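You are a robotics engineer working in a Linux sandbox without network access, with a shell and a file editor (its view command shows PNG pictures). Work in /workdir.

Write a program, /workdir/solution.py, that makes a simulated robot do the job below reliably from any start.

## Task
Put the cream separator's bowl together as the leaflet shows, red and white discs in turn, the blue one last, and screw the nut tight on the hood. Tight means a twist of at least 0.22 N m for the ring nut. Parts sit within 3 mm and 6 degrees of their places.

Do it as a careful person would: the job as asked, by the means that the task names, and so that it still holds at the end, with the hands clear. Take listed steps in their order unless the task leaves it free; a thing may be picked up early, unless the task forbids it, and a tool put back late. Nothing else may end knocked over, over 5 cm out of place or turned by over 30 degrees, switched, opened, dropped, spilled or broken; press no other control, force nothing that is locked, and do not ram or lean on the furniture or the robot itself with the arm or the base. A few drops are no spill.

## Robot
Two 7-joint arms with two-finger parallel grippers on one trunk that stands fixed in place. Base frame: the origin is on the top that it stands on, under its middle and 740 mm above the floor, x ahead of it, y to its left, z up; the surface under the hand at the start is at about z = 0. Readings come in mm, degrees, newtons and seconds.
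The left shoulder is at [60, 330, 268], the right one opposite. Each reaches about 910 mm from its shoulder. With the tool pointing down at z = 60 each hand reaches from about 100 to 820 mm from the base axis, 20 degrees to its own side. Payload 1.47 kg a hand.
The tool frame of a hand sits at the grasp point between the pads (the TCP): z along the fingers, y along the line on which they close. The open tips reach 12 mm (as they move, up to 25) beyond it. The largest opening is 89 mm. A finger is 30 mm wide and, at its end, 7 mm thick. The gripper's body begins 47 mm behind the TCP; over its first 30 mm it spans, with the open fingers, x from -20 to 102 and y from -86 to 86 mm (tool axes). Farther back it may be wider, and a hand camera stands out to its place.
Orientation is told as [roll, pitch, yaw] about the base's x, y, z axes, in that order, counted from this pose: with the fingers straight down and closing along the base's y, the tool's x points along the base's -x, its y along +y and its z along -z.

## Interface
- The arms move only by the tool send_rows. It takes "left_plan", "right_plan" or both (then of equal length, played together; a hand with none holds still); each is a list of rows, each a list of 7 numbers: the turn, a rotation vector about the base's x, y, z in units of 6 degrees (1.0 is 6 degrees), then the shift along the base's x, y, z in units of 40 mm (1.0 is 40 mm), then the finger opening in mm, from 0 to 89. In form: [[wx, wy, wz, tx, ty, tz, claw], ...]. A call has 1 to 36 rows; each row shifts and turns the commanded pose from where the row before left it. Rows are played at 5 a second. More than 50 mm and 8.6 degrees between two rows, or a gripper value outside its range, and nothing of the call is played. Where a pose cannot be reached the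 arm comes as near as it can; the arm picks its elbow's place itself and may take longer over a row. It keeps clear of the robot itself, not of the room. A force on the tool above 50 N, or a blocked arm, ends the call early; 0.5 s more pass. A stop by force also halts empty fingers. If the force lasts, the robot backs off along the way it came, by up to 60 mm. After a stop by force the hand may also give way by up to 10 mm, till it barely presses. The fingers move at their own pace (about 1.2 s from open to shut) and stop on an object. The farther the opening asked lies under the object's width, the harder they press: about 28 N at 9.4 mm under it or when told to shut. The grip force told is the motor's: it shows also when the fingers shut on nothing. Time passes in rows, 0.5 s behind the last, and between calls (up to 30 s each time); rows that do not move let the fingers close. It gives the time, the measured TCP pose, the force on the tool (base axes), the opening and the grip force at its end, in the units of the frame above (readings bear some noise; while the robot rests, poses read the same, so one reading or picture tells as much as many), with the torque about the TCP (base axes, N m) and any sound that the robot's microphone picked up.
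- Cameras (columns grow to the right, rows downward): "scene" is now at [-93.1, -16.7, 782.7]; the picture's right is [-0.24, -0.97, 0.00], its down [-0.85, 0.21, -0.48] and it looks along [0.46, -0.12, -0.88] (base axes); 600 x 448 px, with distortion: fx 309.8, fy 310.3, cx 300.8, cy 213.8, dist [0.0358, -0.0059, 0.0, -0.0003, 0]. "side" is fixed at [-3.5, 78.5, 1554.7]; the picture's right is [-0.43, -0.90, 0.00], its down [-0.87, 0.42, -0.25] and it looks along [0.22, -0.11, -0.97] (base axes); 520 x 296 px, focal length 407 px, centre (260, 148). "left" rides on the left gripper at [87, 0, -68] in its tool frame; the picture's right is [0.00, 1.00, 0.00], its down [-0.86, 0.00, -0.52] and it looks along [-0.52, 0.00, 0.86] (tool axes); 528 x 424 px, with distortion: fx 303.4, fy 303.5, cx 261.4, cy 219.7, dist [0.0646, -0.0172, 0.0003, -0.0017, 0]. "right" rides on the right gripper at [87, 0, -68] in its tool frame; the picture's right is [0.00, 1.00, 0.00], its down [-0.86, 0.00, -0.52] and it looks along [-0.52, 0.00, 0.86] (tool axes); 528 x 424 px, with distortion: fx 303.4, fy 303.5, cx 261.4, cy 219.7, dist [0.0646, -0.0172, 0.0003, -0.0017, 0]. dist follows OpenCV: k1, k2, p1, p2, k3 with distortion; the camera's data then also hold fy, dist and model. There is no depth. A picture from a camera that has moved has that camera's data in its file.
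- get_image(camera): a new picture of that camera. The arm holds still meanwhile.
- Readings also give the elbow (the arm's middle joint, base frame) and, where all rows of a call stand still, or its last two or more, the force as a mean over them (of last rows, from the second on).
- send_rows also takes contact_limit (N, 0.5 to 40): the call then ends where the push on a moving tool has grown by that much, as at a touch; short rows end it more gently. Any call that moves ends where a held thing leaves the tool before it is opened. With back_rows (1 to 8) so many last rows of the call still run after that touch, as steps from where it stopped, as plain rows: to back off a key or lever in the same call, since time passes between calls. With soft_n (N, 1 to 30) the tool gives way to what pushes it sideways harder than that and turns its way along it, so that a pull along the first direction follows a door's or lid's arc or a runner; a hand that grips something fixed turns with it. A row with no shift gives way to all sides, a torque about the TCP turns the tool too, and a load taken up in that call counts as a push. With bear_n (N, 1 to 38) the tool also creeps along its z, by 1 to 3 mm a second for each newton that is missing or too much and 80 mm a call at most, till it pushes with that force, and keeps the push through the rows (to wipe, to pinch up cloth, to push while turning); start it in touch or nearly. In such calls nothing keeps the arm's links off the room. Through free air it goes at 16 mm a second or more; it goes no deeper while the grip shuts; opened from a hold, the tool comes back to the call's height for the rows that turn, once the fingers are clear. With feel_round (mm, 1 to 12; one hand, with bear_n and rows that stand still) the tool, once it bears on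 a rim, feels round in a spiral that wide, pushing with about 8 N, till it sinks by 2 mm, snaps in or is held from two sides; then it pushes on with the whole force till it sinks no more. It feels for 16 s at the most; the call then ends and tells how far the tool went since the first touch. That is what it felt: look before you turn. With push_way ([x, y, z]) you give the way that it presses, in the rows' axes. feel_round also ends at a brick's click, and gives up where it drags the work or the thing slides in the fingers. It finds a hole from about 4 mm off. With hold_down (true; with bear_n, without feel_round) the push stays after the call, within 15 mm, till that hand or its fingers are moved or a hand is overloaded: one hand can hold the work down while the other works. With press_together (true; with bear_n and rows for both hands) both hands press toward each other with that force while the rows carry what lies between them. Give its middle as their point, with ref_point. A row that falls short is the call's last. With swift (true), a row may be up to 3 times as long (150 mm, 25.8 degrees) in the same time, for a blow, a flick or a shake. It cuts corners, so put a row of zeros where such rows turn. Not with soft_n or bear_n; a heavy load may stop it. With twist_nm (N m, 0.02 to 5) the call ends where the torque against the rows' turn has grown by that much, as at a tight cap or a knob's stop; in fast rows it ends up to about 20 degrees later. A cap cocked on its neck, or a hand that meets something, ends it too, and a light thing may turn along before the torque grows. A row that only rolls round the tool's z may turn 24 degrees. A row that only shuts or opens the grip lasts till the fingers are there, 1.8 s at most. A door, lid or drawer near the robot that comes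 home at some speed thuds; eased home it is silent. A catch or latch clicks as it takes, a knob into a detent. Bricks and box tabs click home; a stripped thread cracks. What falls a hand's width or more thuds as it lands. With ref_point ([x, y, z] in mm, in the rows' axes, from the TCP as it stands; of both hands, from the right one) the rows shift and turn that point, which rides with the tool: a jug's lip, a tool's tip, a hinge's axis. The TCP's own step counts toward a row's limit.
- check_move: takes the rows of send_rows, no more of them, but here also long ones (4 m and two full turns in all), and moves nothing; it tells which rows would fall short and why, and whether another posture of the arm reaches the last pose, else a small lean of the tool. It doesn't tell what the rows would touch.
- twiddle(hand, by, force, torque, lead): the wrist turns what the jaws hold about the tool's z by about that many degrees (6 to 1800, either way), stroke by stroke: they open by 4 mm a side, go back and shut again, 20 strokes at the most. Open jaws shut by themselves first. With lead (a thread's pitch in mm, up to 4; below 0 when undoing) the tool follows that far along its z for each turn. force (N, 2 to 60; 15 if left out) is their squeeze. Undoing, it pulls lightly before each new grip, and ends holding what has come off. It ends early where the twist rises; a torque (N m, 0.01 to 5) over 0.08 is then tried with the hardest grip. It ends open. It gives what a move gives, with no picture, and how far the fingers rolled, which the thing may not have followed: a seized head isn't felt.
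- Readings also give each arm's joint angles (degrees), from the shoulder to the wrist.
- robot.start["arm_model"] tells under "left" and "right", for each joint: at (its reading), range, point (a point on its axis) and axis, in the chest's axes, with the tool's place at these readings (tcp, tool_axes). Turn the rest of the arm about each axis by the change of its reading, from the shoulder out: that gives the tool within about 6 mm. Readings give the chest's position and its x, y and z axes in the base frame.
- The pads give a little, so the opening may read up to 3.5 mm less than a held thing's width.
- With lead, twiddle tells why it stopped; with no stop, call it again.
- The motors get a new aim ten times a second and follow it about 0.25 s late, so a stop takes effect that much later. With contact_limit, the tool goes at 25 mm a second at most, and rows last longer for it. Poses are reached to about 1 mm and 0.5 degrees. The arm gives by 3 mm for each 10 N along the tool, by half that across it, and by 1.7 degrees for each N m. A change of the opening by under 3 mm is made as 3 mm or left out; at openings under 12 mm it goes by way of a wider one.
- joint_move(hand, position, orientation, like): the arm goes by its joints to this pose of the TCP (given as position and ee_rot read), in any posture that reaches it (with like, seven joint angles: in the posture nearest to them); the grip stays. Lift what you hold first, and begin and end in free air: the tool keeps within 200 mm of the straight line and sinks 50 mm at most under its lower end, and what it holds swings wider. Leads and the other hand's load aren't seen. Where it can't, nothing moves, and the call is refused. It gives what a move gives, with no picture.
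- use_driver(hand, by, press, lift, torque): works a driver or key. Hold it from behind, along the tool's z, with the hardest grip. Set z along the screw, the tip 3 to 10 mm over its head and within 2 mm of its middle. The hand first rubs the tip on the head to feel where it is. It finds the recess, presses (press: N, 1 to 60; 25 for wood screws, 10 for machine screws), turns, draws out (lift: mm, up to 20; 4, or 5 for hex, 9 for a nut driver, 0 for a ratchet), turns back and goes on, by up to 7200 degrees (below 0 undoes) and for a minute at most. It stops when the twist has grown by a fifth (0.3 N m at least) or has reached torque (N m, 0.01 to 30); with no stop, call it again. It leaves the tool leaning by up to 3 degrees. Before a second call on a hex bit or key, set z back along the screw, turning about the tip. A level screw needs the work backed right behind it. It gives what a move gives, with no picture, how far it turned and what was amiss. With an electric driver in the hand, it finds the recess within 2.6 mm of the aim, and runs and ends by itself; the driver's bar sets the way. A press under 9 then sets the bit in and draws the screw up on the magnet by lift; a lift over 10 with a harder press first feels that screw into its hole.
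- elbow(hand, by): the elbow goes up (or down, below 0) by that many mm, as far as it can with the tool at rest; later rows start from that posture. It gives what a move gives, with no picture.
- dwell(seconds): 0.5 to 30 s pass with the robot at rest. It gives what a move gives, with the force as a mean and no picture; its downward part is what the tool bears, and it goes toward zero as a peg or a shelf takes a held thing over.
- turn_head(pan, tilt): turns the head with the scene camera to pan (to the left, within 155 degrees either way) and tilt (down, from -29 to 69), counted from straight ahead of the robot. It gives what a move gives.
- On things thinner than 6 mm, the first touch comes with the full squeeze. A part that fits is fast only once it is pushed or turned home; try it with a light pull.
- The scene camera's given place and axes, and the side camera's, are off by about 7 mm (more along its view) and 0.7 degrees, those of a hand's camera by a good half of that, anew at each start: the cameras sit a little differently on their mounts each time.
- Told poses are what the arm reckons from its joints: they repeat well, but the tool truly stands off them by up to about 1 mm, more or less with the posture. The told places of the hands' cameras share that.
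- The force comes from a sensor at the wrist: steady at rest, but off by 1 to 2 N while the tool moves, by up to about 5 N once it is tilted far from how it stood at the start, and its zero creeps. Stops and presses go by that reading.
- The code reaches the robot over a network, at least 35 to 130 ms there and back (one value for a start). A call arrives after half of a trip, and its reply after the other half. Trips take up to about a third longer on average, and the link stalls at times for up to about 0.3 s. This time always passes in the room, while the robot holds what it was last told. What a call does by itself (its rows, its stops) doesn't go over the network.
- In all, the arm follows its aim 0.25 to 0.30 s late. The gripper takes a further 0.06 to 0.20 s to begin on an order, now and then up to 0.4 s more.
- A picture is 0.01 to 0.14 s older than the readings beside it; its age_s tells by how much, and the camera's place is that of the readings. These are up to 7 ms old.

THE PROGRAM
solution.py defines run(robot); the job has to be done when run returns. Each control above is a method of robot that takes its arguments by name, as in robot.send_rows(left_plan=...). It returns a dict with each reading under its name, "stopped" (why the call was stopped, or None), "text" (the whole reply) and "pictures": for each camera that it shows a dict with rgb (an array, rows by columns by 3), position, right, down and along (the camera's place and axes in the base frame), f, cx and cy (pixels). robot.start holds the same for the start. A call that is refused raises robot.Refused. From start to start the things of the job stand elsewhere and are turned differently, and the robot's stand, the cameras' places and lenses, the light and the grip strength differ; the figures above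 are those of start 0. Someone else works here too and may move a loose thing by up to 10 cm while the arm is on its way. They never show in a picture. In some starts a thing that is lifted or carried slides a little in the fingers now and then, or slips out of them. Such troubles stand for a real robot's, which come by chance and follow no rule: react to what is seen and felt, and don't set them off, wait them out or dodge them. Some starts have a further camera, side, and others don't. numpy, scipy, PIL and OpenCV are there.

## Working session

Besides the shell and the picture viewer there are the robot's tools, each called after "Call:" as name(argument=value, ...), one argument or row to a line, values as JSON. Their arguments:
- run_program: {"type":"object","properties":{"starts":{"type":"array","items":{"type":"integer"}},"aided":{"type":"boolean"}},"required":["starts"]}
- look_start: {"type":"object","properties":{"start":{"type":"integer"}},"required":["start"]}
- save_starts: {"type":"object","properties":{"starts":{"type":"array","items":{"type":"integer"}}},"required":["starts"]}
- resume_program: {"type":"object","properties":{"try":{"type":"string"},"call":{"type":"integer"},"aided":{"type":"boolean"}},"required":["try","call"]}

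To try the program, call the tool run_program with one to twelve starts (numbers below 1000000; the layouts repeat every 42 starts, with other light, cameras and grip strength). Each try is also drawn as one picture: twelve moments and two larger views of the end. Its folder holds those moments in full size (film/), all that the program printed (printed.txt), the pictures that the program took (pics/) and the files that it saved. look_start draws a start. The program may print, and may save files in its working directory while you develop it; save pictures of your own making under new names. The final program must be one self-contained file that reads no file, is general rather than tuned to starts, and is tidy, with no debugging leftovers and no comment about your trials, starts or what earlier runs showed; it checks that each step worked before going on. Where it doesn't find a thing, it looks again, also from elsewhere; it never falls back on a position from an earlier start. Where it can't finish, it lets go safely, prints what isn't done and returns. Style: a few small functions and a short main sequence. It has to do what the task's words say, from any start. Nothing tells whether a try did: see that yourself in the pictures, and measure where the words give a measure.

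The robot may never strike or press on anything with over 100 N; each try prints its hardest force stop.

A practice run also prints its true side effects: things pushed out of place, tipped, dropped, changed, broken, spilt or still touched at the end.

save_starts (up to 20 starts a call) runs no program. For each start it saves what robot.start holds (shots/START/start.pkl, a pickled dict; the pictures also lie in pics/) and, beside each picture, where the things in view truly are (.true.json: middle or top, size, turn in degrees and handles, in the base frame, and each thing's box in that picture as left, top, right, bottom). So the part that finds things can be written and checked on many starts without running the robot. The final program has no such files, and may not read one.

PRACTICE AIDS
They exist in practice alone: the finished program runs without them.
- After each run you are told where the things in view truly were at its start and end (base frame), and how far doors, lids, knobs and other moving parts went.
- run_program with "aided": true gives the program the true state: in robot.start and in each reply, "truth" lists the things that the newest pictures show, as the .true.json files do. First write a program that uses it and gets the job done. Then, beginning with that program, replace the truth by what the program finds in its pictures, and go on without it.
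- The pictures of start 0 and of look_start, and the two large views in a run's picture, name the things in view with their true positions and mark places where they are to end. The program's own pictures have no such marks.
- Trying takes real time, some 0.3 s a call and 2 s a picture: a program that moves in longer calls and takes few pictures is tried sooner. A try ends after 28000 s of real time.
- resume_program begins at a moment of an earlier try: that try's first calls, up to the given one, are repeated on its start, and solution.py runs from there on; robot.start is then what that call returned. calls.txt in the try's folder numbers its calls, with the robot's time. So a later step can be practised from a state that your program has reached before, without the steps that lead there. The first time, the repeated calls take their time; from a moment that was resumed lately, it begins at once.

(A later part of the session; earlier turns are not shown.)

```bash
cd /workdir/dev && cat sm && ./sm 018_start{1,3,4,5,6,7,12,14}
```

```text
#!/bin/bash
# sm RUN... : short summary of the unusual events
for r in "$@"; do echo "== $r: $(grep -c '^plan' ../runs/$r/log.txt) plans"; W=${W:-190} ./lg $r 'Not done|thud|left the tool|seen None|last look.*(-inf|ev -[1-9])|^rests False|^on spindle|^offer|^set down|put_on>lower t|out of reach|blocked|force|park t|plan.*(tilt|\[\]$)|grip>slide.*STOP|lift>slide.*STOP|Traceback' | sed -E 's/ F \[[^]]*\]//; s/ J \[[^]]*\] E \[[^]]*\]//' | grep -v 'grip>slide.* 4[45][.0-9]* .*STOP' | head -${N:-14}; done
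== 018_start1: 14 plans
on spindle disc carrier [329.5 -100.3 34.7] ev 3.7
[195] pick>lift>slide t361 l [312. 177.5 117.6] [-0.1 0. 148.6] w 18.3 STOP the held thing left the tool
[309] fit_part>put_on>lower t589 r [329. -100.7 143.1] [0.1 0. -140.5] w 42.3 the right tool went since the first touch: [-0.7, 0, -
set down [230.4 1. 32.9 -27. 242.8] [31, 31, 30, 30, 29, 31, 31, 31, 31, 31, 31, 30, 31, 31, 31, 31, 31, 31, 31, 31, 31, 31, 31, 30, 31]
== 018_start3: 13 plans
on spindle disc carrier [280.5 49.6 34.1] ev 3.9
[253] put_on>travel>follow t454 l [394.4 258. 212.9] [-0.4 -0.1 167.9] w 18.0 heard: thud | STOP the held thing left the tool
rests False blue disc [279.2 50.1 90.] ev -inf
on spindle blue disc [279. 50.1 81.4] ev -inf
set down [261.7 -91.1 33.4 -27. 150.] [29, 24, 29, 29, 29, 29, 29, 15, 30, 29, 29, 30, 31, 31, 29, 31, 31, 29, 28, 30, 31, 31, 29, 31, 31]
== 018_start4: 12 plans
last look sealing ring [138.8 -230.1 0.] ev -inf
on spindle red disc [374.2 -191.6 57.8] ev 4.8
on spindle ring nut [374.3 -190.7 131.3] ev 4.0
== 018_start5: 22 plans
[107] fit_part>put_on>lower t200 r [330.2 -99.4 131.9] [0.3 0.2 -139.2] w 23.2 
[268] fit_part>put_on>lower t495 r [330.8 -99.9 142.4] [-0.3 -0.5 -140.4] w 43.6 the right tool went since the first touch: [0, -1
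on spindle ring nut [331.6 -99.4 130.9] tilt 6 lean 173 ev 1.2
plan ring nut [331.6 -99.4 130.9] tilt 6 lean 173 ev 1.2 [(25, 'right', 0, 173), (24, 'left', 0, 173), (12, 'right', -15, 173)]
[318] pick>lift>slide t728 r [329.3 -99.6 161.8] [-0.1 6.3 -171.] w 36.0 STOP CONTACT
seen None
plan ring nut [145.5 -815. 18.4] tilt 91 lean 58 ev 1.0 [(2, 'right', 80, 238), (-6, 'right', -45, 58), (-8, 'right', 63, 238)]
[331] pick>grip>slide t751 r [147.1 -800.1 86.] [-85.9 -48.8 -70.1] w 54.0 STOP CONTACT
plan ring nut [158.3 -824.3 18.2] tilt 90 lean 154 ev 0.6 [(7, 'right', 80, -26), (2, 'right', 63, -26), (-2, 'right', -45, 154)]
seen None
plan ring nut [248.6 -751.8 17.9] tilt 91 lean -88 ev 0.8 [(10, 'right', 80, 92), (5, 'right', 63, 92)]
seen None
seen None
plan ring nut [345.9 -783.1 18.3] tilt 90 lean 81 ev 0.4 [(6, 'right', 80, 261), (-2, 'right', -45, 81), (-6, 'right', 63, 261)]
== 018_start6: 17 plans
[90] pick>lift>slide t156 r [169.2 227.9 134.8] [0.2 45. -63.7] w 7.6 right hand out of reach, approached as far as the arm can:
on spindle disc carrier [329.9 100.2 34.4] ev 5.0
[305] pick>lift>slide t554 l [441.4 69.6 149.8] [-0.1 0.1 145.4] w 21.6 STOP the held thing left the tool
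plan ring nut [447. 16.9 17.4] tilt 92 lean 67 ev 1.3 [(-3, 'right', 80, 247), (-5, 'left', 80, 247), (-9, 'left', 63, 247)]
set down [242.5 -74.4 21.9 80. 385.7] [-8, -8, -8, -8, -15, -8, -8, -8, -16, -8, -8, -8, -8, -8, -8, -8, -8, -8, -8, -8, -8, -7, -8, -8, -7]
plan ring nut [103.8 -550.6 17.9] tilt 90 lean -20 ev 0.5 [(-14, 'right', 80, 160), (-20, 'right', 63, 160), (-27, 'right', -45, -20)]
seen None
seen None
plan ring nut [105.1 -590.8 18.9] tilt 90 lean 58 ev 1.1 [(-16, 'right', 80, 238)]
last look ring nut [113.5 -593.6 19.3] tilt 91 lean -27 ev -inf
plan ring nut [147.6 -590.3 18.1] tilt 90 lean 56 ev 1.0 []
rests False ring nut [331.2 99.9 131.9] ev 1.7
on spindle ring nut [330.9 100. 131.4] ev 5.2
== 018_start7: 23 plans
[7] glance>park>follow t14 r [130.8 -348.9 453.9] [0. -0.1 -47.8] w 88.7 right hand out of reach, approached as far as the arm
[9] glance>park>follow t17 r [121.4 -369.6 441.8] [-0.1 0.1 -96.2] w 88.7 right hand out of reach, approached as far as the 
on spindle disc carrier [328.2 -200.2 35.1] ev 4.2
[145] pick>lift>slide t250 l [136.7 -23.7 58.1] [0. -15. 122.3] w 17.7 STOP the held thing left the tool
on spindle white disc [329.2 -199.5 49.7] ev 2.3
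on spindle ring nut [331.7 -200.3 130.] tilt 6 lean 165 ev 0.7
plan ring nut [331.7 -200.3 130.] tilt 6 lean 165 ev 0.7 [(26, 'right', 0, 165), (23, 'left', 0, 165), (13, 'right', -15, 165)]
[367] pick>lift>slide t765 r [330.1 -200. 162.3] [0. 6.9 168.3] w 36.0 STOP CONTACT
seen None
plan ring nut [384. 448.9 17.3] tilt 91 lean 135 ev 0.6 [(3, 'left', 63, 315), (1, 'left', 80, 315), (-14, 'left', -45, 135)]
seen None
plan ring nut [148.8 493.9 17.9] tilt 91 lean 129 ev 1.2 [(6, 'left', 63, 309), (-15, 'left', 80, 309), (-25, 'left', -45, 129)]
seen None
plan ring nut [384.5 449.5 17.] tilt 91 lean 135 ev 0.7 [(3, 'left', 63, 315), (1, 'left', 80, 315), (-14, 'left', -45, 135)]
== 018_start12: 22 plans
[77] pick>lift>slide t138 l [200.7 -139.8 154.8] [0.2 44.8 4.9] w 0.0 STOP the held thing left the tool
[98] put_on>travel>follow t179 r [315.9 -203.7 333.6] [0. 44.7 -164.6] w 6.5 right hand out of reach, approached as far as the ar
on spindle disc carrier [375.2 -191.1 34.2] ev 2.6
[274] pick>travel>follow t506 r [351.7 111.3 204.2] [-0.3 -6.4 -86.8] w 88.7 right hand out of reach, approached as far as the arm
seen None
[296] pick>travel>follow t541 r [291. 179.3 218.9] [0.1 -10.3 -51.5] w 88.7 right hand out of reach, approached as far as the arm 
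[298] pick>grip>slide t543 r [291.3 178.7 216.] [0.1 -10.3 -51.5] w 50.0 right hand out of reach, approached as far as the arm ca
[300] pick>grip>slide t544 r [291.3 178.7 216.] [0.1 -10.3 -51.5] w 50.0 right hand out of reach, approached as far as the arm ca
[306] pick>travel>follow t551 r [291.6 178.7 220.1] [0.1 -10.3 -52.] w 88.7 right hand out of reach, approached as far as the arm
[308] pick>grip>slide t553 r [291.6 178.7 220.1] [0.1 -10.3 -52.] w 50.0 right hand out of reach, approached as far as the arm ca
[310] pick>grip>slide t554 r [291.6 178.7 220.1] [0.1 -10.3 -52.] w 50.0 right hand out of reach, approached as far as the arm ca
[316] pick>travel>follow t561 r [291.6 178.7 220.1] [0.1 -10.3 -52.] w 88.7 right hand out of reach, approached as far as the arm
[318] pick>grip>slide t562 r [291.6 178.7 220.1] [0.1 -10.3 -52.] w 49.6 right hand out of reach, approached as far as the arm ca
[320] pick>grip>slide t564 r [291.6 178.7 220.1] [0.1 -10.3 -52.] w 50.0 right hand out of reach, approached as far as the arm ca
== 018_start14: 13 plans
[159] fit_part>put_on>lower t290 r [374.8 -189.6 104.7] [0.2 0. -156.4] w 30.4 the right tool went since the first touch: [0.8, 0.
[195] put_on>travel>follow t353 l [40.7 211.7 262.7] [-0.1 -26.9 35.8] w 30.8 left hand out of reach, approached as far as the ar
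[197] put_on>travel>follow t357 l [96.8 114. 286.] [-0.1 -27.4 113.2] w 18.0 heard: thud | STOP the held thing left the tool
rests False red disc [373.7 -191.5 74.] ev -inf
on spindle red disc [373.6 -191.9 66.9] ev -inf
plan red disc [123.3 173.3 26.7] tilt 180 lean 59 ev 0.9 [(8, 'left', 153, 112), (3, 'right', 153, 193), (3, 'right', -153, 333)]
offer red disc [260. 0. 330.] tilt 76 lean -90 ev 0.0 (np.float64(30.810277296106488), array([260. , 3.4, 332.1, 76.5, 90.])) (np.float64(30.962169889085875), array([260. , -45. , 340.8, 76.
[240] hand_over>travel>follow t425 l [324.2 130.5 295.4] [0.4 38.6 105.2] w 70.0 the left forearm leant on something, up to 37 N |
last look red disc [258.3 1.5 330.2] tilt 76 lean -90 ev -inf
set down [233.4 -94.3 -2.8 153. 262.4] [-310, -310, -307, -314, -281, -317, -314, -320, -281, -320, -324, -327, -281, -354, -281, -331, -324, -281, -380, -281, -408, -281, -281, -412, -389]
[252] set_down>travel>follow t446 l [318. 74.8 401.] [-0.2 67.1 144.] w 70.0 left hand out of reach, approached as far as the ar
[254] set_down>travel>follow t450 l [282.4 -21.6 345.3] [-179.9 64.8 30.6] w 70.0 left hand out of reach, approached as far as t
[255] set_down>travel>follow t451 l [282.4 -21.5 345.2] [-179.8 64.8 30.6] w 70.0 left hand out of reach, approached as far as t
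[256] fit_part>set_down>slide t453 l [277. -28.2 308.4] [-177. 61. 38.4] w 70.0 left hand out of reach, approached as far as th
```

```bash
cd /workdir/dev && cat src/a_head.py src/b_see.py
```

```text
"""Puts the cream separator's bowl together: ring, carrier, discs, hood, nut.

All parts are solids of revolution. They are found by colour, measured by fitting their
outlines to the edges in a picture, and threaded over the spindle by touch.
Lengths are in mm and angles in degrees. A pose of a hand is (x, y, z, pitch, yaw).
"""
from collections import namedtuple
from contextlib import suppress
from itertools import cycle

import cv2
import numpy as np
from scipy.ndimage import gaussian_filter
from scipy.spatial.transform import Rotation

# grip: height of the finger tips on the part; width: its width there; tilts: how it can lie once it has fallen;
# patch: two circles (radius, height) in its colour and one around it; profile: its circles from the foot up.
Kind = namedtuple("Kind", "name colour grip width tilts patch profile")
# place: the middle of its foot; tilt: of its axis from the upright; lean: the heading that its top leans to.
Part = namedtuple("Part", "kind place tilt lean evidence", defaults=(0, 0, 0))
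# foot: the part's foot in the tool frame; pitch: the hand's pitch at which the part is upright.
Load = namedtuple("Load", "kind foot pitch width")

BASE = Kind("bowl base", "green", None, None, (), ((51, 6), (54, 6), (85, 0)),
            ((48.3, 13), (48.3, 19), (38.7, 19), (38.7, 30.5), (29.8, 30.5), (29.8, 35),
             (13.4, 52.6), (8, 52.6), (8, 139), (6, 143.6), (4.8, 143.6)))
RING = Kind("sealing ring", "black", 0.8, 7, (18,), ((41.5, 6), (44, 6), (55, 6)),
            ((46.4, 0), (46.4, 8), (39.3, 8), (39.3, 0)))
CARRIER = Kind("disc carrier", "white", 65.5, 23, (18, 106), ((30, 7), (22, 15), (44, 0)),
               ((36.6, 1.3), (15.1, 20.8), (15.1, 26.5), (11.9, 26.5), (11.9, 84), (8.2, 84)))
RED = Kind("red disc", "red", 21.7, 32, (25, 140, 180), CARRIER.patch,
           ((36.6, 1.3), (16, 21.5), (16, 26), (12.1, 26)))
WHITE = RED._replace(name="white disc", colour="white")
BLUE = Kind("blue disc", "blue", 24, 32, (25, 121, 180), CARRIER.patch,
            ((36.6, 1.3), (16, 21.5), (16, 35), (12.1, 35)))
HOOD = Kind("hood", "white", 90, 43, (12, 90, 121), ((36, 73), (27, 81), (50, 67)),
            ((43.7, 0), (42.8, 66.5), (21.5, 88.6), (21.5, 104), (8.5, 104)))
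NUT = Kind("ring nut", "brass", 4, 36, (90,), ((15, 16), (11, 16), (27, 12)), ((17.7, 1), (17.7, 15.5), (8, 15.5)))
DISCS = (RED, WHITE, BLUE)

# The leaflet's order, each part with the height at which its foot comes to rest.
STEPS = ((RING, 20), (CARRIER, 34), (RED, 42), (WHITE, 50), (RED, 58), (WHITE, 66), (RED, 74),
         (WHITE, 82), (BLUE, 90), (HOOD, 28), (NUT, 132))

UP = np.array([0.0, 0.0, 1.0])
FINGER_TIP = 24.6       # beyond the TCP, with the fingers nearly shut
CAMERA = np.array([86.5, 0, -68.3])     # in the tool frame
LOOK_HEIGHT = 200       # of the TCP, for a close look
CARRY_HEIGHT = 165      # of a carried part's foot, above the spindle
ROOMY = 30              # more clearance than this counts for nothing
PARKED_JOINTS = [-45, -42, -10, 130, -8, 90, -50]
LOOSE = (10, 10, 3, 8, 8)   # how far off the guess at a fallen part may be: x, y, z and two tilts
# Spheres (x, y, z, radius) in the tool frame that cover fingers, body and camera.
HAND = np.array([[0, 30, 8, 20], [0, -30, 8, 20], [0, 48, -40, 30], [0, -48, -40, 30], [0, 0, -90, 56],
                 [0, 0, -165, 50], [0, 0, -247, 60], [92, 0, -83, 33]], float)


class Stuck(Exception):
    """The job can't go on."""


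def heading(angle):
    """Level unit vectors at these angles from the x axis."""
    a = np.radians(angle)
    return np.stack([np.cos(a), np.sin(a), np.zeros_like(a)], -1)


def bearing(v):
    return np.degrees(np.arctan2(v[..., 1], v[..., 0]))


def wrapped(angle):
    return (angle + 180) % 360 - 180


def length(v):
    return np.linalg.norm(v, axis=-1)


def unit(v):
    return v / np.maximum(length(v), 1e-9)[..., None]


def circle(radius, height):
    return radius * heading(np.arange(0, 360, 22.5)) + height * UP


def turn(rotvec):
    return Rotation.from_rotvec(rotvec, degrees=True).as_matrix()


def leaning(pitch, yaw, roll=0):
    angles = np.stack(np.broadcast_arrays(roll, pitch, yaw), -1)
    return Rotation.from_euler("xyz", angles, degrees=True).as_matrix()


def tool_axes(pitch, yaw, roll=0):
    return leaning(pitch, yaw, roll) * [-1, 1, -1]


def circles(part, sizes):
    """Points on these circles (radius, height) about a part's axis."""
    return part.place + np.array([circle(*size) for size in sizes]) @ leaning(part.tilt, part.lean).T


def middle(part):
    return circles(part, part.kind.profile)[[0, -2]].mean((0, 1))


def grid(*axes):
    """All combinations of the given values, one to a row."""
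    return np.stack(np.meshgrid(*axes, indexing="ij"), -1).reshape(-1, len(axes)).astype(float)


def square(reach, step):
    """Level shifts that fill a square."""
    side = np.arange(-reach, reach + step / 2, step)
    return grid(side, side, [0])


# ---------------------------------------------------------------- seeing

def colour_masks(rgb):
    """Sorts the pixels by their colour against the table's, which takes out light and cast."""
    r, g, b = np.log(cv2.GaussianBlur(rgb, (0, 0), 0.8) + 8).transpose(2, 0, 1)
    tone = np.stack([(r + g + b) / 3, r - g, g - b])
    brown = (abs(tone[0] - 4.4) < 0.6) & (abs(tone[1] - 0.24) < 0.13) & (abs(tone[2] - 0.17) < 0.13)
    light, red, yellow = tone - np.median(tone[:, brown | ~brown.any()], axis=1)[:, None, None]
    return {"table": (abs(red) < 0.1) & (abs(yellow) < 0.1) & (light < 0.35),
            "wall": (red > 0.2) & (yellow > 0.35),
            "white": (light > 0.25) & (red < 0.05) & (abs(yellow + 0.1) < 0.2),
            "black": (light < -0.25) & (red + yellow < -0.15) & (red > -0.4),
            "green": (red < -0.22) & (yellow > red + 0.12) & (light < 0.3),
            "red": (red > 0.2) & (yellow < 0.2),
            "blue": (red < -0.25) & (yellow < -0.3),
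            "brass": (yellow > 0.25) & (yellow > red)}


class View:
    """A picture with its camera: the eye's place and the axes right, down, along as columns."""

    def __init__(self, pic, tool=None, opening=None):
        self.pic, self.tool, self.opening = pic, tool, opening
        self.eye, self.axes = np.array(pic["position"]), np.array([pic["right"], pic["down"], pic["along"]]).T
        rgb = np.float32(pic["rgb"])
        self.masks = colour_masks(rgb)
        lab = cv2.cvtColor(rgb / 255, cv2.COLOR_RGB2Lab)
        self.lab = cv2.GaussianBlur(lab, (0, 0), 0.7) * np.float32([1, 2, 2])
        down, right = np.gradient(self.lab, axis=(0, 1))
        grain = ((down - 1j * right) ** 2).sum(-1)
        self.grain = gaussian_filter(grain / (abs(grain) + 6), 1.5)     # the edges' directions, squared

    def mount(self, error):
        """Places a hand's camera by the tool's frame and the shift and turn that its mount is off by."""
        place, axes = self.tool
        self.eye = place + axes @ (CAMERA + error[:3])
        self.axes = axes @ turn(error[3:]) @ [[0, -0.8559, -0.5172], [1, 0, 0], [0, -0.5172, 0.8559]]

    def project(self, points):
        pic = self.pic
        ray = (points - self.eye) @ self.axes
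        flat = ray[..., :2] / np.maximum(ray[..., 2:], 1)
        k1, k2, p1, p2, k3 = pic.get("dist", np.zeros(5))
        r2 = np.minimum((flat ** 2).sum(-1, keepdims=True), 3)
        gain = 1 + r2 * (k1 + r2 * (k2 + r2 * k3)) + 2 * np.clip(flat, -2, 2) @ [[p2], [p1]]
        return (flat * gain + r2 * [p2, p1]) * [pic["f"], pic.get("fy", pic["f"])] + [pic["cx"], pic["cy"]]

    def sample(self, image, points):
        """The image's value at each point; zero outside of it."""
        image = np.pad(image, 1)
        u, v = np.moveaxis(self.project(points) + 1.5, -1, 0).astype(int)
        return image[v.clip(0, image.shape[0] - 1), u.clip(0, image.shape[1] - 1)]

    def shows(self, colour, points):
        return self.sample(self.masks[colour], points)

    def direction(self, points, tangents):
        return unit(self.project(points + 0.1 * tangents) - self.project(points))

    def unhidden(self, points):
        """Whether each point is in sight past the fingers."""
        if not self.tool:
            return np.ones(len(points), bool)
        place, axes = self.tool
        ray = (points - self.eye) @ axes
        x, y, _ = (CAMERA + ray * (FINGER_TIP - CAMERA[2]) / np.maximum(ray[:, 2:], FINGER_TIP - CAMERA[2])).T
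        return (x > 18) | (abs(y) < self.opening / 2 - 2)

    def edges(self, points, tangents, reach):
        """Seeks the edge across each outline point: its pixel, the normal, whether there is one."""
        start, normal = self.project(points), self.direction(points, tangents) @ [[0, -1], [1, 0]]
        steps = np.arange(-reach - 1, reach + 1.01, 0.25)
        line = np.float32(start[:, None] + steps[:, None] * normal[:, None])
        tones = cv2.remap(self.lab, line, None, cv2.INTER_CUBIC, borderValue=[np.nan] * 3)
        slope = np.nan_to_num(length(tones[:, 4:] - tones[:, :-4]))
        before, here, after, steps = slope[:, :-2], slope[:, 1:-1], slope[:, 2:], steps[3:-3]
        peaks = ((here >= before) & (here > after) & (here > 2.5)) * here * np.exp(-(steps / reach) ** 2)
        shift = steps + 0.125 * (before - after) / np.minimum(before - 2 * here + after, -1e-6)
        best = np.arange(len(start)), peaks.argmax(1)
        return start + shift[best][:, None] * normal, normal, peaks[best] > 0


def outline(kind, eye):
    """Points and tangents of the outline that a part shows to an eye, both in the part's frame."""
    profile = np.array(kind.profile, float)
    sides = np.diff(profile, axis=0)
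    radii, heights = profile[:profile[:, 1].argmax() + 1].T
    if eye[2] < 0:
        profile[-1, 1] = profile[-3, 1]
    points, tangents = [], []
    for i, (r, z) in enumerate(profile):
        out = heading(np.arange(0, 360, 120 / r))
        rim = r * out + z * UP
        facing = [((eye - rim) * (dz * out - dr * UP)).sum(1) > 0 for dr, dz in sides[max(i - 1, 0):i + 1]]
        edge = (facing[0] != facing[-1]) | (len(facing) == 1)
        points.append(rim[edge])
        tangents.append(np.cross(UP, out)[edge])
    for (r, z), (dr, dz) in zip(profile, sides):
        grazing = (r + dr * (eye[2] - z) / dz) / (length(eye[:2]) + 1e-6) if dz > 0 else 1
        if abs(grazing) < 1:
            for out in heading(bearing(eye) + np.degrees(np.arccos(grazing)) * np.array([-1, 1])):
                along = np.arange(1, np.hypot(dr, dz), 2)[:, None] * unit(dr * out + dz * UP)
                points.append(r * out + z * UP + along)
                tangents.append(unit(along))
    points, tangents = np.concatenate(points), np.concatenate(tangents)
    sight = points[:, None] + np.arange(3, 150, 3)[:, None] * unit(eye - points)[:, None]
    off_axis, outer = length(sight[..., :2]), np.interp(sight[..., 2], heights, radii, left=0, right=0)
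    inner = profile[-1, 0] + (outer - radii[-1]) * (eye[2] < 0)
    hidden = (off_axis > inner) & (off_axis < outer - 0.3)
    return points[~hidden.any(1)], tangents[~hidden.any(1)]


def fit(kind, views, pose, spread, reaches=(6, 4, 2, 2)):
    """Fits a part's outline to the views' edges.

    pose(x, view) gives the part's foot and axes for the unknowns x, which are expected within
    spread of zero. Returns x, the share of the outline that lies on an edge, and its length.
    """
    x, prior = np.zeros(len(spread)), np.diag(4 / np.square(spread))

    def misses(x):
        poses = [pose(x, view) for view in views]
        return np.concatenate([((view.project(foot + points @ axes.T) - pixel) * normal).sum(1)[found]
                               for view, (foot, axes), (points, pixel, normal, found) in zip(views, poses, seen)])

    zoom = max(1, 350 / length(views[0].eye - pose(x, views[0])[0]))
    for reach in zoom * np.array(reaches):
        seen = []
        for view in views:
            foot, axes = pose(x, view)
            points, tangents = outline(kind, (view.eye - foot) @ axes)
            keep = view.unhidden(foot + points @ axes.T)
            if keep.sum() <= 0.3 * len(keep):
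                return x, 0, 1
            seen.append((points[keep], *view.edges(foot + points[keep] @ axes.T, tangents[keep] @ axes.T, reach)))
        for _ in range(3):
            miss = misses(x)
            slopes = np.array([misses(x + step) - miss for step in 0.01 * np.eye(len(x))]) / 0.01
            weighted = slopes / (1 + (3 * miss / reach) ** 2)
            x = x - np.linalg.solve(weighted @ slopes.T + prior, weighted @ miss + prior @ x)
    count = sum(len(points) for points, *_ in seen)
    return x, (abs(misses(x)) < max(1, 0.7 * zoom)).sum() / count, count


def find_wall(view):
    """The wall behind the table's far edge, as its normal and distance."""
    lines = grid(np.arange(-75, 76, 1.5), np.arange(350, 1200, 8))
    normal = heading(lines[:, :1])
    points = lines[:, 1, None, None] * normal + np.arange(-900, 900, 20)[:, None] * np.cross(UP, normal)
    votes = (view.shows("table", points - 20 * normal) & view.shows("wall", points + 20 * normal)).sum(1)
    return tuple(lines[votes >= 0.95 * votes.max()].mean(0)) if votes.max() >= 10 else None


def find_leaflet(view, wall):
    """The leaflet that stands before the wall, as the middle of its foot and its heading."""
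    border = np.r_[grid(np.linspace(-1, 1, 14), [-1, 1]), grid([-1, 1], np.linspace(-1, 1, 10))]
    tries = grid(wall[1] - np.arange(150, 380, 8), np.arange(-700, 700, 8), wall[0] + np.arange(-21, 22, 3))
    feet = tries[:, :1] * heading(wall[0]) + tries[:, 1:2] * heading(wall[0] + 90)
    rise, across = 0.49 * heading(tries[:, 2:]) + 0.872 * UP, heading(tries[:, 2:] + 90)

    def white(margin):
        return view.shows("white", feet[:, None] + (210 + margin) * border[:, :1] * across
                          + (152 + (152 + margin) * border[:, 1:]) * rise)

    votes = (white(-8) & ~white(8)).mean(1)
    return (feet[votes.argmax()], tries[votes.argmax(), 2]) if votes.max() > 0.5 else None


def likely_places(view, kind, places):
    """The few places where the picture has a patch of the part's colour and size."""
    inside, around = circles(Part(kind, 0), kind.patch[:2]).reshape(-1, 3), circle(*kind.patch[2])
    places = places[view.shows(kind.colour, places[:, None] + inside[:16:3]).sum(1) > 1]
    score = (view.shows(kind.colour, places[:, None] + inside).mean(1)
             - 1.5 * view.shows(kind.colour, places[:, None] + around).mean(1))
    for _ in range(10):
        if not len(score) or score.max() < 0.3:
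            break
        apart = length(places - places[score.argmax()])
        yield places[(apart < 20) & (score >= 0.85 * score.max())].mean(0)
        score[apart < 40] = 0


def match(views, part, shifts):
    """Tries the part at these shifts; returns it where the pictures' edges run most like its outline."""
    axes, scores = leaning(part.tilt, part.lean), 0
    for view in views:
        points, tangents = (a[::3] @ axes.T for a in outline(part.kind, (view.eye - part.place) @ axes))
        way = view.direction(part.place + points, tangents) @ [1, -1j]
        scores += (view.sample(view.grain, part.place + shifts[:, None] + points) * way ** 2).real.mean(1)
    return part._replace(place=part.place + shifts[scores.argmax()], evidence=scores.max())


def best(parts):
    return max(parts, key=lambda part: part.evidence, default=None)


def toppled(view, standing, tilt):
    """The part, lying at that tilt, that matches the picture best where it seemed to stand."""
    sight, tries = middle(standing) - view.eye, []
    for lean in range(0, 360, 12) if tilt < 180 else [0]:
        part = Part(standing.kind, np.zeros(3), tilt, lean)
        height = middle(part)[2] - circles(part, part.kind.profile)[..., 2].min()
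        place = view.eye + sight * (height - view.eye[2]) / sight[2] - middle(part)
        tries.append(match([view], part._replace(place=place), square(part.kind.profile[0][0], 4)))
    return best(tries)


def measure(views, guess, spread):
    """The part as it is near the guess; its evidence is above zero if the pictures bear it out.

    spread tells how far off the guess may be: in x and y and, if given, in z and in two tilts.
    """
    def pose(x, _=None):
        x = np.r_[x, 0, 0, 0, 0]
        return guess.place + x[:3], axes @ turn(x[3:6])

    kind, axes = guess.kind, leaning(guess.tilt, guess.lean)
    x, share, size = fit(kind, views, pose, spread)
    place, axes = pose(x)
    tilt = np.degrees(np.arccos(axes[2, 2].clip(-1, 1)))
    part = Part(kind, place, tilt if 5 < tilt < 172 else 180 * round(tilt / 180), bearing(axes[:, 2]))
    patch = kind.patch[:2] if part.tilt < 60 else [(0.7 * r, z) for r, z in kind.profile[:2]]
    coloured = np.mean([view.shows(kind.colour, circles(part, patch)) for view in views]) > 0.3
    return part._replace(evidence=(share - 0.6) * np.sqrt(size) if coloured and share else -np.inf)


def refind(view, guess):
    """The part near the guess; unless it stands on the table, its height and tilt are measured too."""
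    return measure([view], match([view], guess, square(15, 3)), LOOSE if guess.place[2] else LOOSE[:2])


def candidates(view, kinds, places):
    """What the picture may show. The first kind is also tried fallen over, where it doesn't plainly stand."""
    for guess in (Part(kind, place) for kind in kinds for place in likely_places(view, kind, places)):
        if view.shows("table", guess.place + circle(guess.kind.patch[2][0] + 20, 0)).mean() > 0.4:
            standing = refind(view, guess)
            yield standing
            if guess.kind is kinds[0] and standing.evidence < 3:
                for tilt in guess.kind.tilts:
                    yield measure([view], toppled(view, guess, tilt), LOOSE)


def sort_out(view, found, built):
    """The loose parts among those found; of two that claim the same pixels the better one counts."""
    def shape(part):
        return cv2.convexHull(np.float32(view.project(circles(part, part.kind.profile).reshape(-1, 3))))

    parts = []
    for part in sorted((p._replace(evidence=p.evidence - bool(p.place[2])) for p in found), key=lambda p: -p.evidence):
        if part.evidence > 0 and all(cv2.intersectConvexConvex(shape(part), shape(other))[0]
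                                     < 0.5 * cv2.contourArea(shape(part)) for other in built + parts):
            parts.append(part._replace(evidence=part.evidence * min(1, 450 / length(part.place - view.eye))))
    return parts
```

```bash
cd /workdir/dev && cat src/c_room.py; cat shim.py; cat mk.sh
```

```text
# ---------------------------------------------------------------- the table and the arms

class Table:
    """What is known of the things on the table, and the two arms that work there."""

    def __init__(self, robot):
        self.robot, self.parts, self.built, self.steps = robot, [], [], list(STEPS)
        self.arms = [Arm(self, "left", 1), Arm(self, "right", -1)]
        self.wall = self.leaflet = self.places = None
        self.asides = cycle((0, -25, 20))

    def head_view(self):
        return View(self.robot.get_image(camera="scene")["pictures"]["scene"])

    def find_bounds(self):
        """Finds the wall and the leaflet, and from them the places where parts can stand."""
        pan, tilt = self.robot.start["head pan, tilt"]
        for aside in (25, -25, 0):
            view = self.head_view()
            self.wall = find_wall(view)
            self.leaflet = self.wall and find_leaflet(view, self.wall)
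            if self.leaflet:
                places = grid(np.arange(-100, 950, 5), np.arange(-850, 850, 5), [0])
                self.places = places[self.gap(places) > 5]
                return
            self.robot.turn_head(pan=float(pan + aside), tilt=float(tilt))
        raise Stuck("the table's far edge and the leaflet aren't to be seen")

    def gap(self, points, but=None):
        """The distance from each point to the nearest thing that stands on the table."""
        foot, angle = self.leaflet
        depth, across, height = (points - foot) @ heading(angle), (points - foot) @ heading(angle + 90), points[..., 2]
        gaps = [self.wall[1] - points @ heading(self.wall[0]),
                np.max([0.49 * height - 0.87 * depth, depth - 195, abs(across) - 212, height - 266], 0)]
        posts = [(np.zeros(3), 55, 900)] + [(arm.shoulder, 66, 300) for arm in self.arms]
        for part in self.parts + self.built[:1] + self.built[1:][-1:]:
            if but is None or length((part.place - but)[:2]) > 30:
                posts += [(rim.mean(0), radius + 1, rim[:, 2].max() + 2)
                          for rim, (radius, _) in zip(circles(part, part.kind.profile[:-1]), part.kind.profile)]
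        for place, radius, top in posts:
            out, over = length((points - place)[..., :2]) - radius, height - top
            gaps.append(np.where((out > 0) & (over > 0), np.hypot(out, over), np.maximum(out, over)))
        return np.min(gaps, 0)

    def note(self, view, *expected):
        """Adds what a picture shows; of two sightings at one place the better one stays."""
        kinds = list(dict.fromkeys(kind for kind, _ in self.steps)) + [BASE] * (not self.built)
        found = [*candidates(view, kinds, self.places), *(refind(view, part) for part in expected)]
        sightings, self.parts = self.parts + sort_out(view, found, self.built), []
        for part in sorted(sightings, key=lambda p: -p.evidence):
            if all(length(middle(part) - middle(p)) > 0.7 * (part.kind.profile[0][0] + p.kind.profile[0][0])
                   for p in self.parts):
                self.parts.append(part)

    def forget(self, part):
        self.parts = [p for p in self.parts if length(middle(p) - middle(part)) > 40]

    def known(self, kind):
        return best(p for p in self.parts if p.kind is kind)

    def glance(self):
        for arm in self.arms:
            arm.park()
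        self.note(self.head_view())

    def survey(self):
        """Looks over the table with the head and with each hand, from other places than the last time."""
        self.glance()
        aside = next(self.asides)
        for arm in self.arms:
            arm.opening = 89
            for azimuth in (55, 5, -45):
                poses = np.array([arm.polar(radius, azimuth + aside, 370, 25, 180 - 90 * arm.side)
                                  for radius in (430, 360, 290)])
                for pose in poses[arm.room(poses) >= ROOMY][:1]:
                    arm.travel(pose)
                    self.note(arm.view())

    def find(self, kind):
        for _ in range(3):
            if not self.known(kind):
                self.survey()
        if not self.known(kind):
            raise Stuck(f"no {kind.name} is to be seen")
        return self.known(kind)


class Arm:
    def __init__(self, table, hand, side):
        self.table, self.robot, self.hand, self.side = table, table.robot, hand, side
        self.shoulder = np.array([60.0, 330 * side, 268])
        self.state, self.opening, self.parked = table.robot.start, 89, False
        self.load = self.spindle = None
        self.camera_error = np.zeros(6)

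    def other(self):
        return next(arm for arm in self.table.arms if arm is not self)

    def read(self, name):
        return np.array(self.state[f"{self.hand}_{name}"], float)

    def frame(self):
        roll, pitch, yaw = self.read("ee_rot")
        return self.read("position"), tool_axes(pitch, yaw, roll)

    def pose(self):
        """The present pose, with the yaw counted on as the last joint is wound."""
        place, axes = self.frame()
        wound = bearing(place - self.shoulder) + 180 + self.side * self.read("joint angles")[6]
        return np.r_[place, bearing(axes[2, ::-2] * [-1, 1]), wound + wrapped(bearing(axes[:, 1]) - 90 - wound)]

    def polar(self, radius, azimuth, z, pitch, twist):
        """A pose told about the shoulder; at a twist of 180 the camera is on the far side."""
        return np.r_[(self.shoulder + radius * heading(self.side * azimuth))[:2], z, pitch, self.side * azimuth + twist]

    def view(self):
        pic = self.robot.get_image(camera=self.hand)["pictures"][self.hand]
        view = View(pic, self.frame(), self.read("grip_width"))
        view.mount(self.camera_error)
        return view

    def posture(self, poses):
        """Elbow, wrist and the forearm's axis in each pose, with the elbow up; told from the shoulder."""
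        along = tool_axes(poses[:, 3], poses[:, 4])[:, :, 2]
        flange = poses[:, :3] - 247 * along - self.shoulder
        axis = flange * [1, 1, 0]
        for _ in range(4):
            wrist = flange - 76 * unit(np.cross(along, np.cross(axis, along)))
            span, way = length(wrist)[:, None], unit(wrist)
            ahead = np.clip((span ** 2 + 298 ** 2 - 351 ** 2) / (2 * span), -298, 298)
            elbow = ahead * way + np.sqrt(298 ** 2 - ahead ** 2) * unit(UP - way[:, 2:] * way)
            axis = 0.975 * unit(wrist - elbow) + 0.221 * np.cross(unit(np.cross(UP, way)), unit(wrist - elbow))
        return elbow, wrist, axis

    def room(self, poses, but=None):
        """The clearance in each pose: from the things around, the ends of reach and a straight wrist."""
        axes = tool_axes(poses[:, 3], poses[:, 4])
        elbow, wrist, axis = self.posture(poses)
        hand = poses[:, None, :3] + HAND[:, :3] @ axes.transpose(0, 2, 1)
        forearm = self.shoulder + np.linspace(wrist, elbow, 5, axis=1)
        hinge = np.cross(axis, axes[:, :, 2])
        bent_back = np.minimum((hinge * unit(np.cross(UP, wrist))).sum(1), 0)
        return np.min([(self.table.gap(hand, but) - HAND[:, 3]).min(1),
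                       (hand[..., 2] - HAND[:, 3])[:, 2:].min(1) + 10,
                       (self.table.gap(forearm) - [60, 55, 55, 65, 75]).min(1),
                       length(wrist) - 135, 2 * (642 - length(wrist)),
                       200 * (np.sqrt(abs(length(hinge) ** 2 - bent_back ** 2)) - 0.25),
                       172 - abs(bearing((axis[:, None] @ axes)[:, 0]))], 0)

    def rows(self, poses, step=45):
        """Rows that lead from where the hand is through these poses."""
        shifts = np.diff(np.r_[[self.read("position")], poses[:, :3]], axis=0)
        turns = Rotation.from_matrix(np.r_[[self.frame()[1]], tool_axes(poses[:, 3], poses[:, 4])])
        spins = (turns[1:] * turns[:-1].inv()).as_rotvec(degrees=True)
        counts = 1 + np.maximum(length(shifts) / step, length(spins) / 8.3).astype(int)
        rows = np.repeat(np.c_[spins / 6, shifts / 40] / counts[:, None], counts, axis=0)
        return [[*row, self.opening] for row in rows.tolist()]

    def still(self, count=1):
        return [[0, 0, 0, 0, 0, 0, self.opening]] * count

    def send(self, rows, **options):
        """Plays the rows; returns why they were stopped, if they were."""
        for first in range(0, len(rows), 36):
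            self.state = self.robot.send_rows(**{f"{self.hand}_plan": rows[first:first + 36]}, **options)
            if self.state["stopped"]:
                break
        return self.state["stopped"]

    def set_fingers(self, opening):
        self.opening = opening
        self.send(self.still())

    def slide(self, goal, step=30, **options):
        """Goes straight to a pose nearby."""
        return self.send(self.rows(goal[None], step) + self.still(), **options)

    def swing(self, goal, inward, upward):
        """A way to the goal that swings about the shoulder, drawn in and raised in its middle."""
        ends = [np.r_[length((p[:3] - self.shoulder)[:2]), bearing(p[:3] - self.shoulder), p[2:]]
                for p in (self.pose(), goal)]
        bulge = np.interp(np.arange(200), [0, 50, 149, 199], [0, 1, 1, 0])[:, None]
        fine = np.linspace(*ends, 200) + bulge * [-inward, 0, upward, 0, 0]
        fine[:, :2] = (self.shoulder + fine[:, :1] * heading(fine[:, 1]))[:, :2]
        steps = np.diff(fine, axis=0)
        effort = np.r_[0, np.maximum(length(steps[:, :3]) / 40, length(steps[:, 3:]) / 7).cumsum()]
        marks = np.linspace(0, effort[-1], int(effort[-1]) + 2)[1:]
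        return np.transpose([np.interp(marks, effort, column) for column in fine.T])

    def way_to(self, goal):
        return min((self.swing(goal, *detour) for detour in grid([0, 100, 200], [0, 70, 140])), key=self.crowding)

    def travel(self, goal):
        """Goes to a pose above the parts by the clearest way, once the other arm is out of it."""
        self.other().park()
        if self.bent_back():
            self.park()
        self.follow(self.way_to(goal))

    def follow(self, way):
        """Follows a way piece by piece and keeps the elbow up, where the clearances expect it."""
        self.parked = False
        for piece in np.array_split(way, 1 + len(way) // 8):
            if self.send(self.rows(piece) + self.still()):
                break
            sag = self.shoulder[2] + self.posture(piece)[0][-1, 2] - self.read("elbow")[2]
            if sag > (40 if self.table.gap(self.read("elbow")) > 180 else 10):
                self.state = self.robot.elbow(hand=self.hand, by=float(sag))

    def crowding(self, way):
        room = self.room(way)
        if self.load:
            feet = way[:, :3] + tool_axes(way[:, 3], way[:, 4]) @ self.load.foot
            room = np.minimum(room, self.table.gap(feet, self.spindle) - 45)
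        return (np.maximum(ROOMY - room, 0) ** 2).sum() + len(way)

    def bent_back(self):
        return self.read("joint angles")[5] < 0

    def park(self):
        """Folds the arm away to its own side, as far as the wall allows, and there rights a wrist that is bent back."""
        if not self.parked:
            poses = np.array([self.polar(270, azimuth, 350, 0, 180 - 60 * self.side) for azimuth in range(65, -30, -5)])
            goal = poses[np.minimum(self.room(poses), 1.5 * ROOMY).argmax()]
            self.follow(self.way_to(goal))
            for _ in range(4):
                with suppress(self.robot.Refused):
                    if self.bent_back():
                        self.state = self.robot.joint_move(hand=self.hand, position=goal[:3].tolist(), like=PARKED_JOINTS,
                                                           orientation=[0, 0, float(wrapped(goal[4]))])
            self.parked = True




# ================================================================ development shim
import pickle as _pk, sys as _sys, traceback as _tb
np.set_printoptions(precision=1, suppress=True, linewidth=220)
_log = open("log.txt", "w", buffering=1); _print = print
def print(*a, **k):
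    _print(*a, file=_log, **k)
    if _sys._getframe(1).f_code.co_name == "run": _print(*a)
class _Spy:
    def __init__(s, robot):
        s._r = robot; s.start = robot.start; s.Refused = robot.Refused; s.last = robot.start; s.n = 0; s.calls = 0; s.truth = robot.start.get('truth', [])
    def __getattr__(s, name):
        f = getattr(s._r, name)
        def call(**k):
            r = f(**k); s.calls += 1
            who = [fr.name for fr in _tb.extract_stack()[-6:-1] if fr.name not in ('send', 'run', '<module>', '<listcomp>', '<genexpr>', '_run')][-3:]
            tag = f"[{s.calls}] {'>'.join(who)}"
            if name == 'get_image':
                s.n += 1; s.truth = r.get('truth', [])
                _pk.dump(dict(pictures=r['pictures'], truth=s.truth, who=who, state={a: b for a, b in s.last.items() if a not in ('truth', 'pictures')}), open(f'p{s.n:03d}_{k["camera"]}.pkl', 'wb'))
                near = ''
                if k['camera'] in ('left', 'right'):
                    p = np.array(s.last[k['camera'] + '_position'])
                    near = [(t['name'], t['centre'], t['tilt'], t['foot_top_z'][0]) for t in s.truth if np.hypot(*(p[:2] - t['centre'][:2])) < 60][-2:]
                print(tag, f'p{s.n:03d}', near)
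            elif name == 'check_move':
                if 'every row is in reach' not in r['text']: print(tag, 'CHECK', r['text'][:300].replace('\n', ' | '))
            else:
                s.last = r
                h = k.get('hand') or ('left' if 'left_plan' in k else 'right')
                extra = [l for l in r['text'].split('\n') if not l.startswith(('left_', 'right_', 'time_s', 'chest', 'head pan')) and 'joints allow' not in l and l.strip()]
                print(tag, f"t{r['time_s']:.0f}", h[0], np.array(r[h + '_position']), np.array(r[h + '_ee_rot']), 'F', np.array(r[h + '_ft_force']), 'w', r[h + '_grip_width'], 'J', np.array(r[h + '_joint angles']).round().astype(int), 'E', np.array(r[h + '_elbow']).round().astype(int), ' | '.join(extra).replace('the force on the tool changed by as much as was asked', 'CONTACT').split('; the commanded pose')[0][:400])
            return r
        return call
def dump(table):
    print('wall', table.wall, 'leaflet', table.leaflet)
    for p in table.parts: print('  ', show(p))
def show(p):
    return p and f'{p.kind.name} {p.place}' + (f' tilt {p.tilt:.0f} lean {p.lean:.0f}' if p.tilt else '') + f' ev {p.evidence:.1f}'
_run = run
def run(robot):
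    _run(_Spy(robot))
#!/bin/bash
cd /workdir/dev
cat src/a_head.py src/b_see.py src/c_room.py src/d_job.py > sol.py
if [ "$1" = final ]; then cp sol.py ../solution.py; else cat sol.py $@ shim.py > ../solution.py; fi
python3 -m py_compile ../solution.py && wc -l sol.py
```

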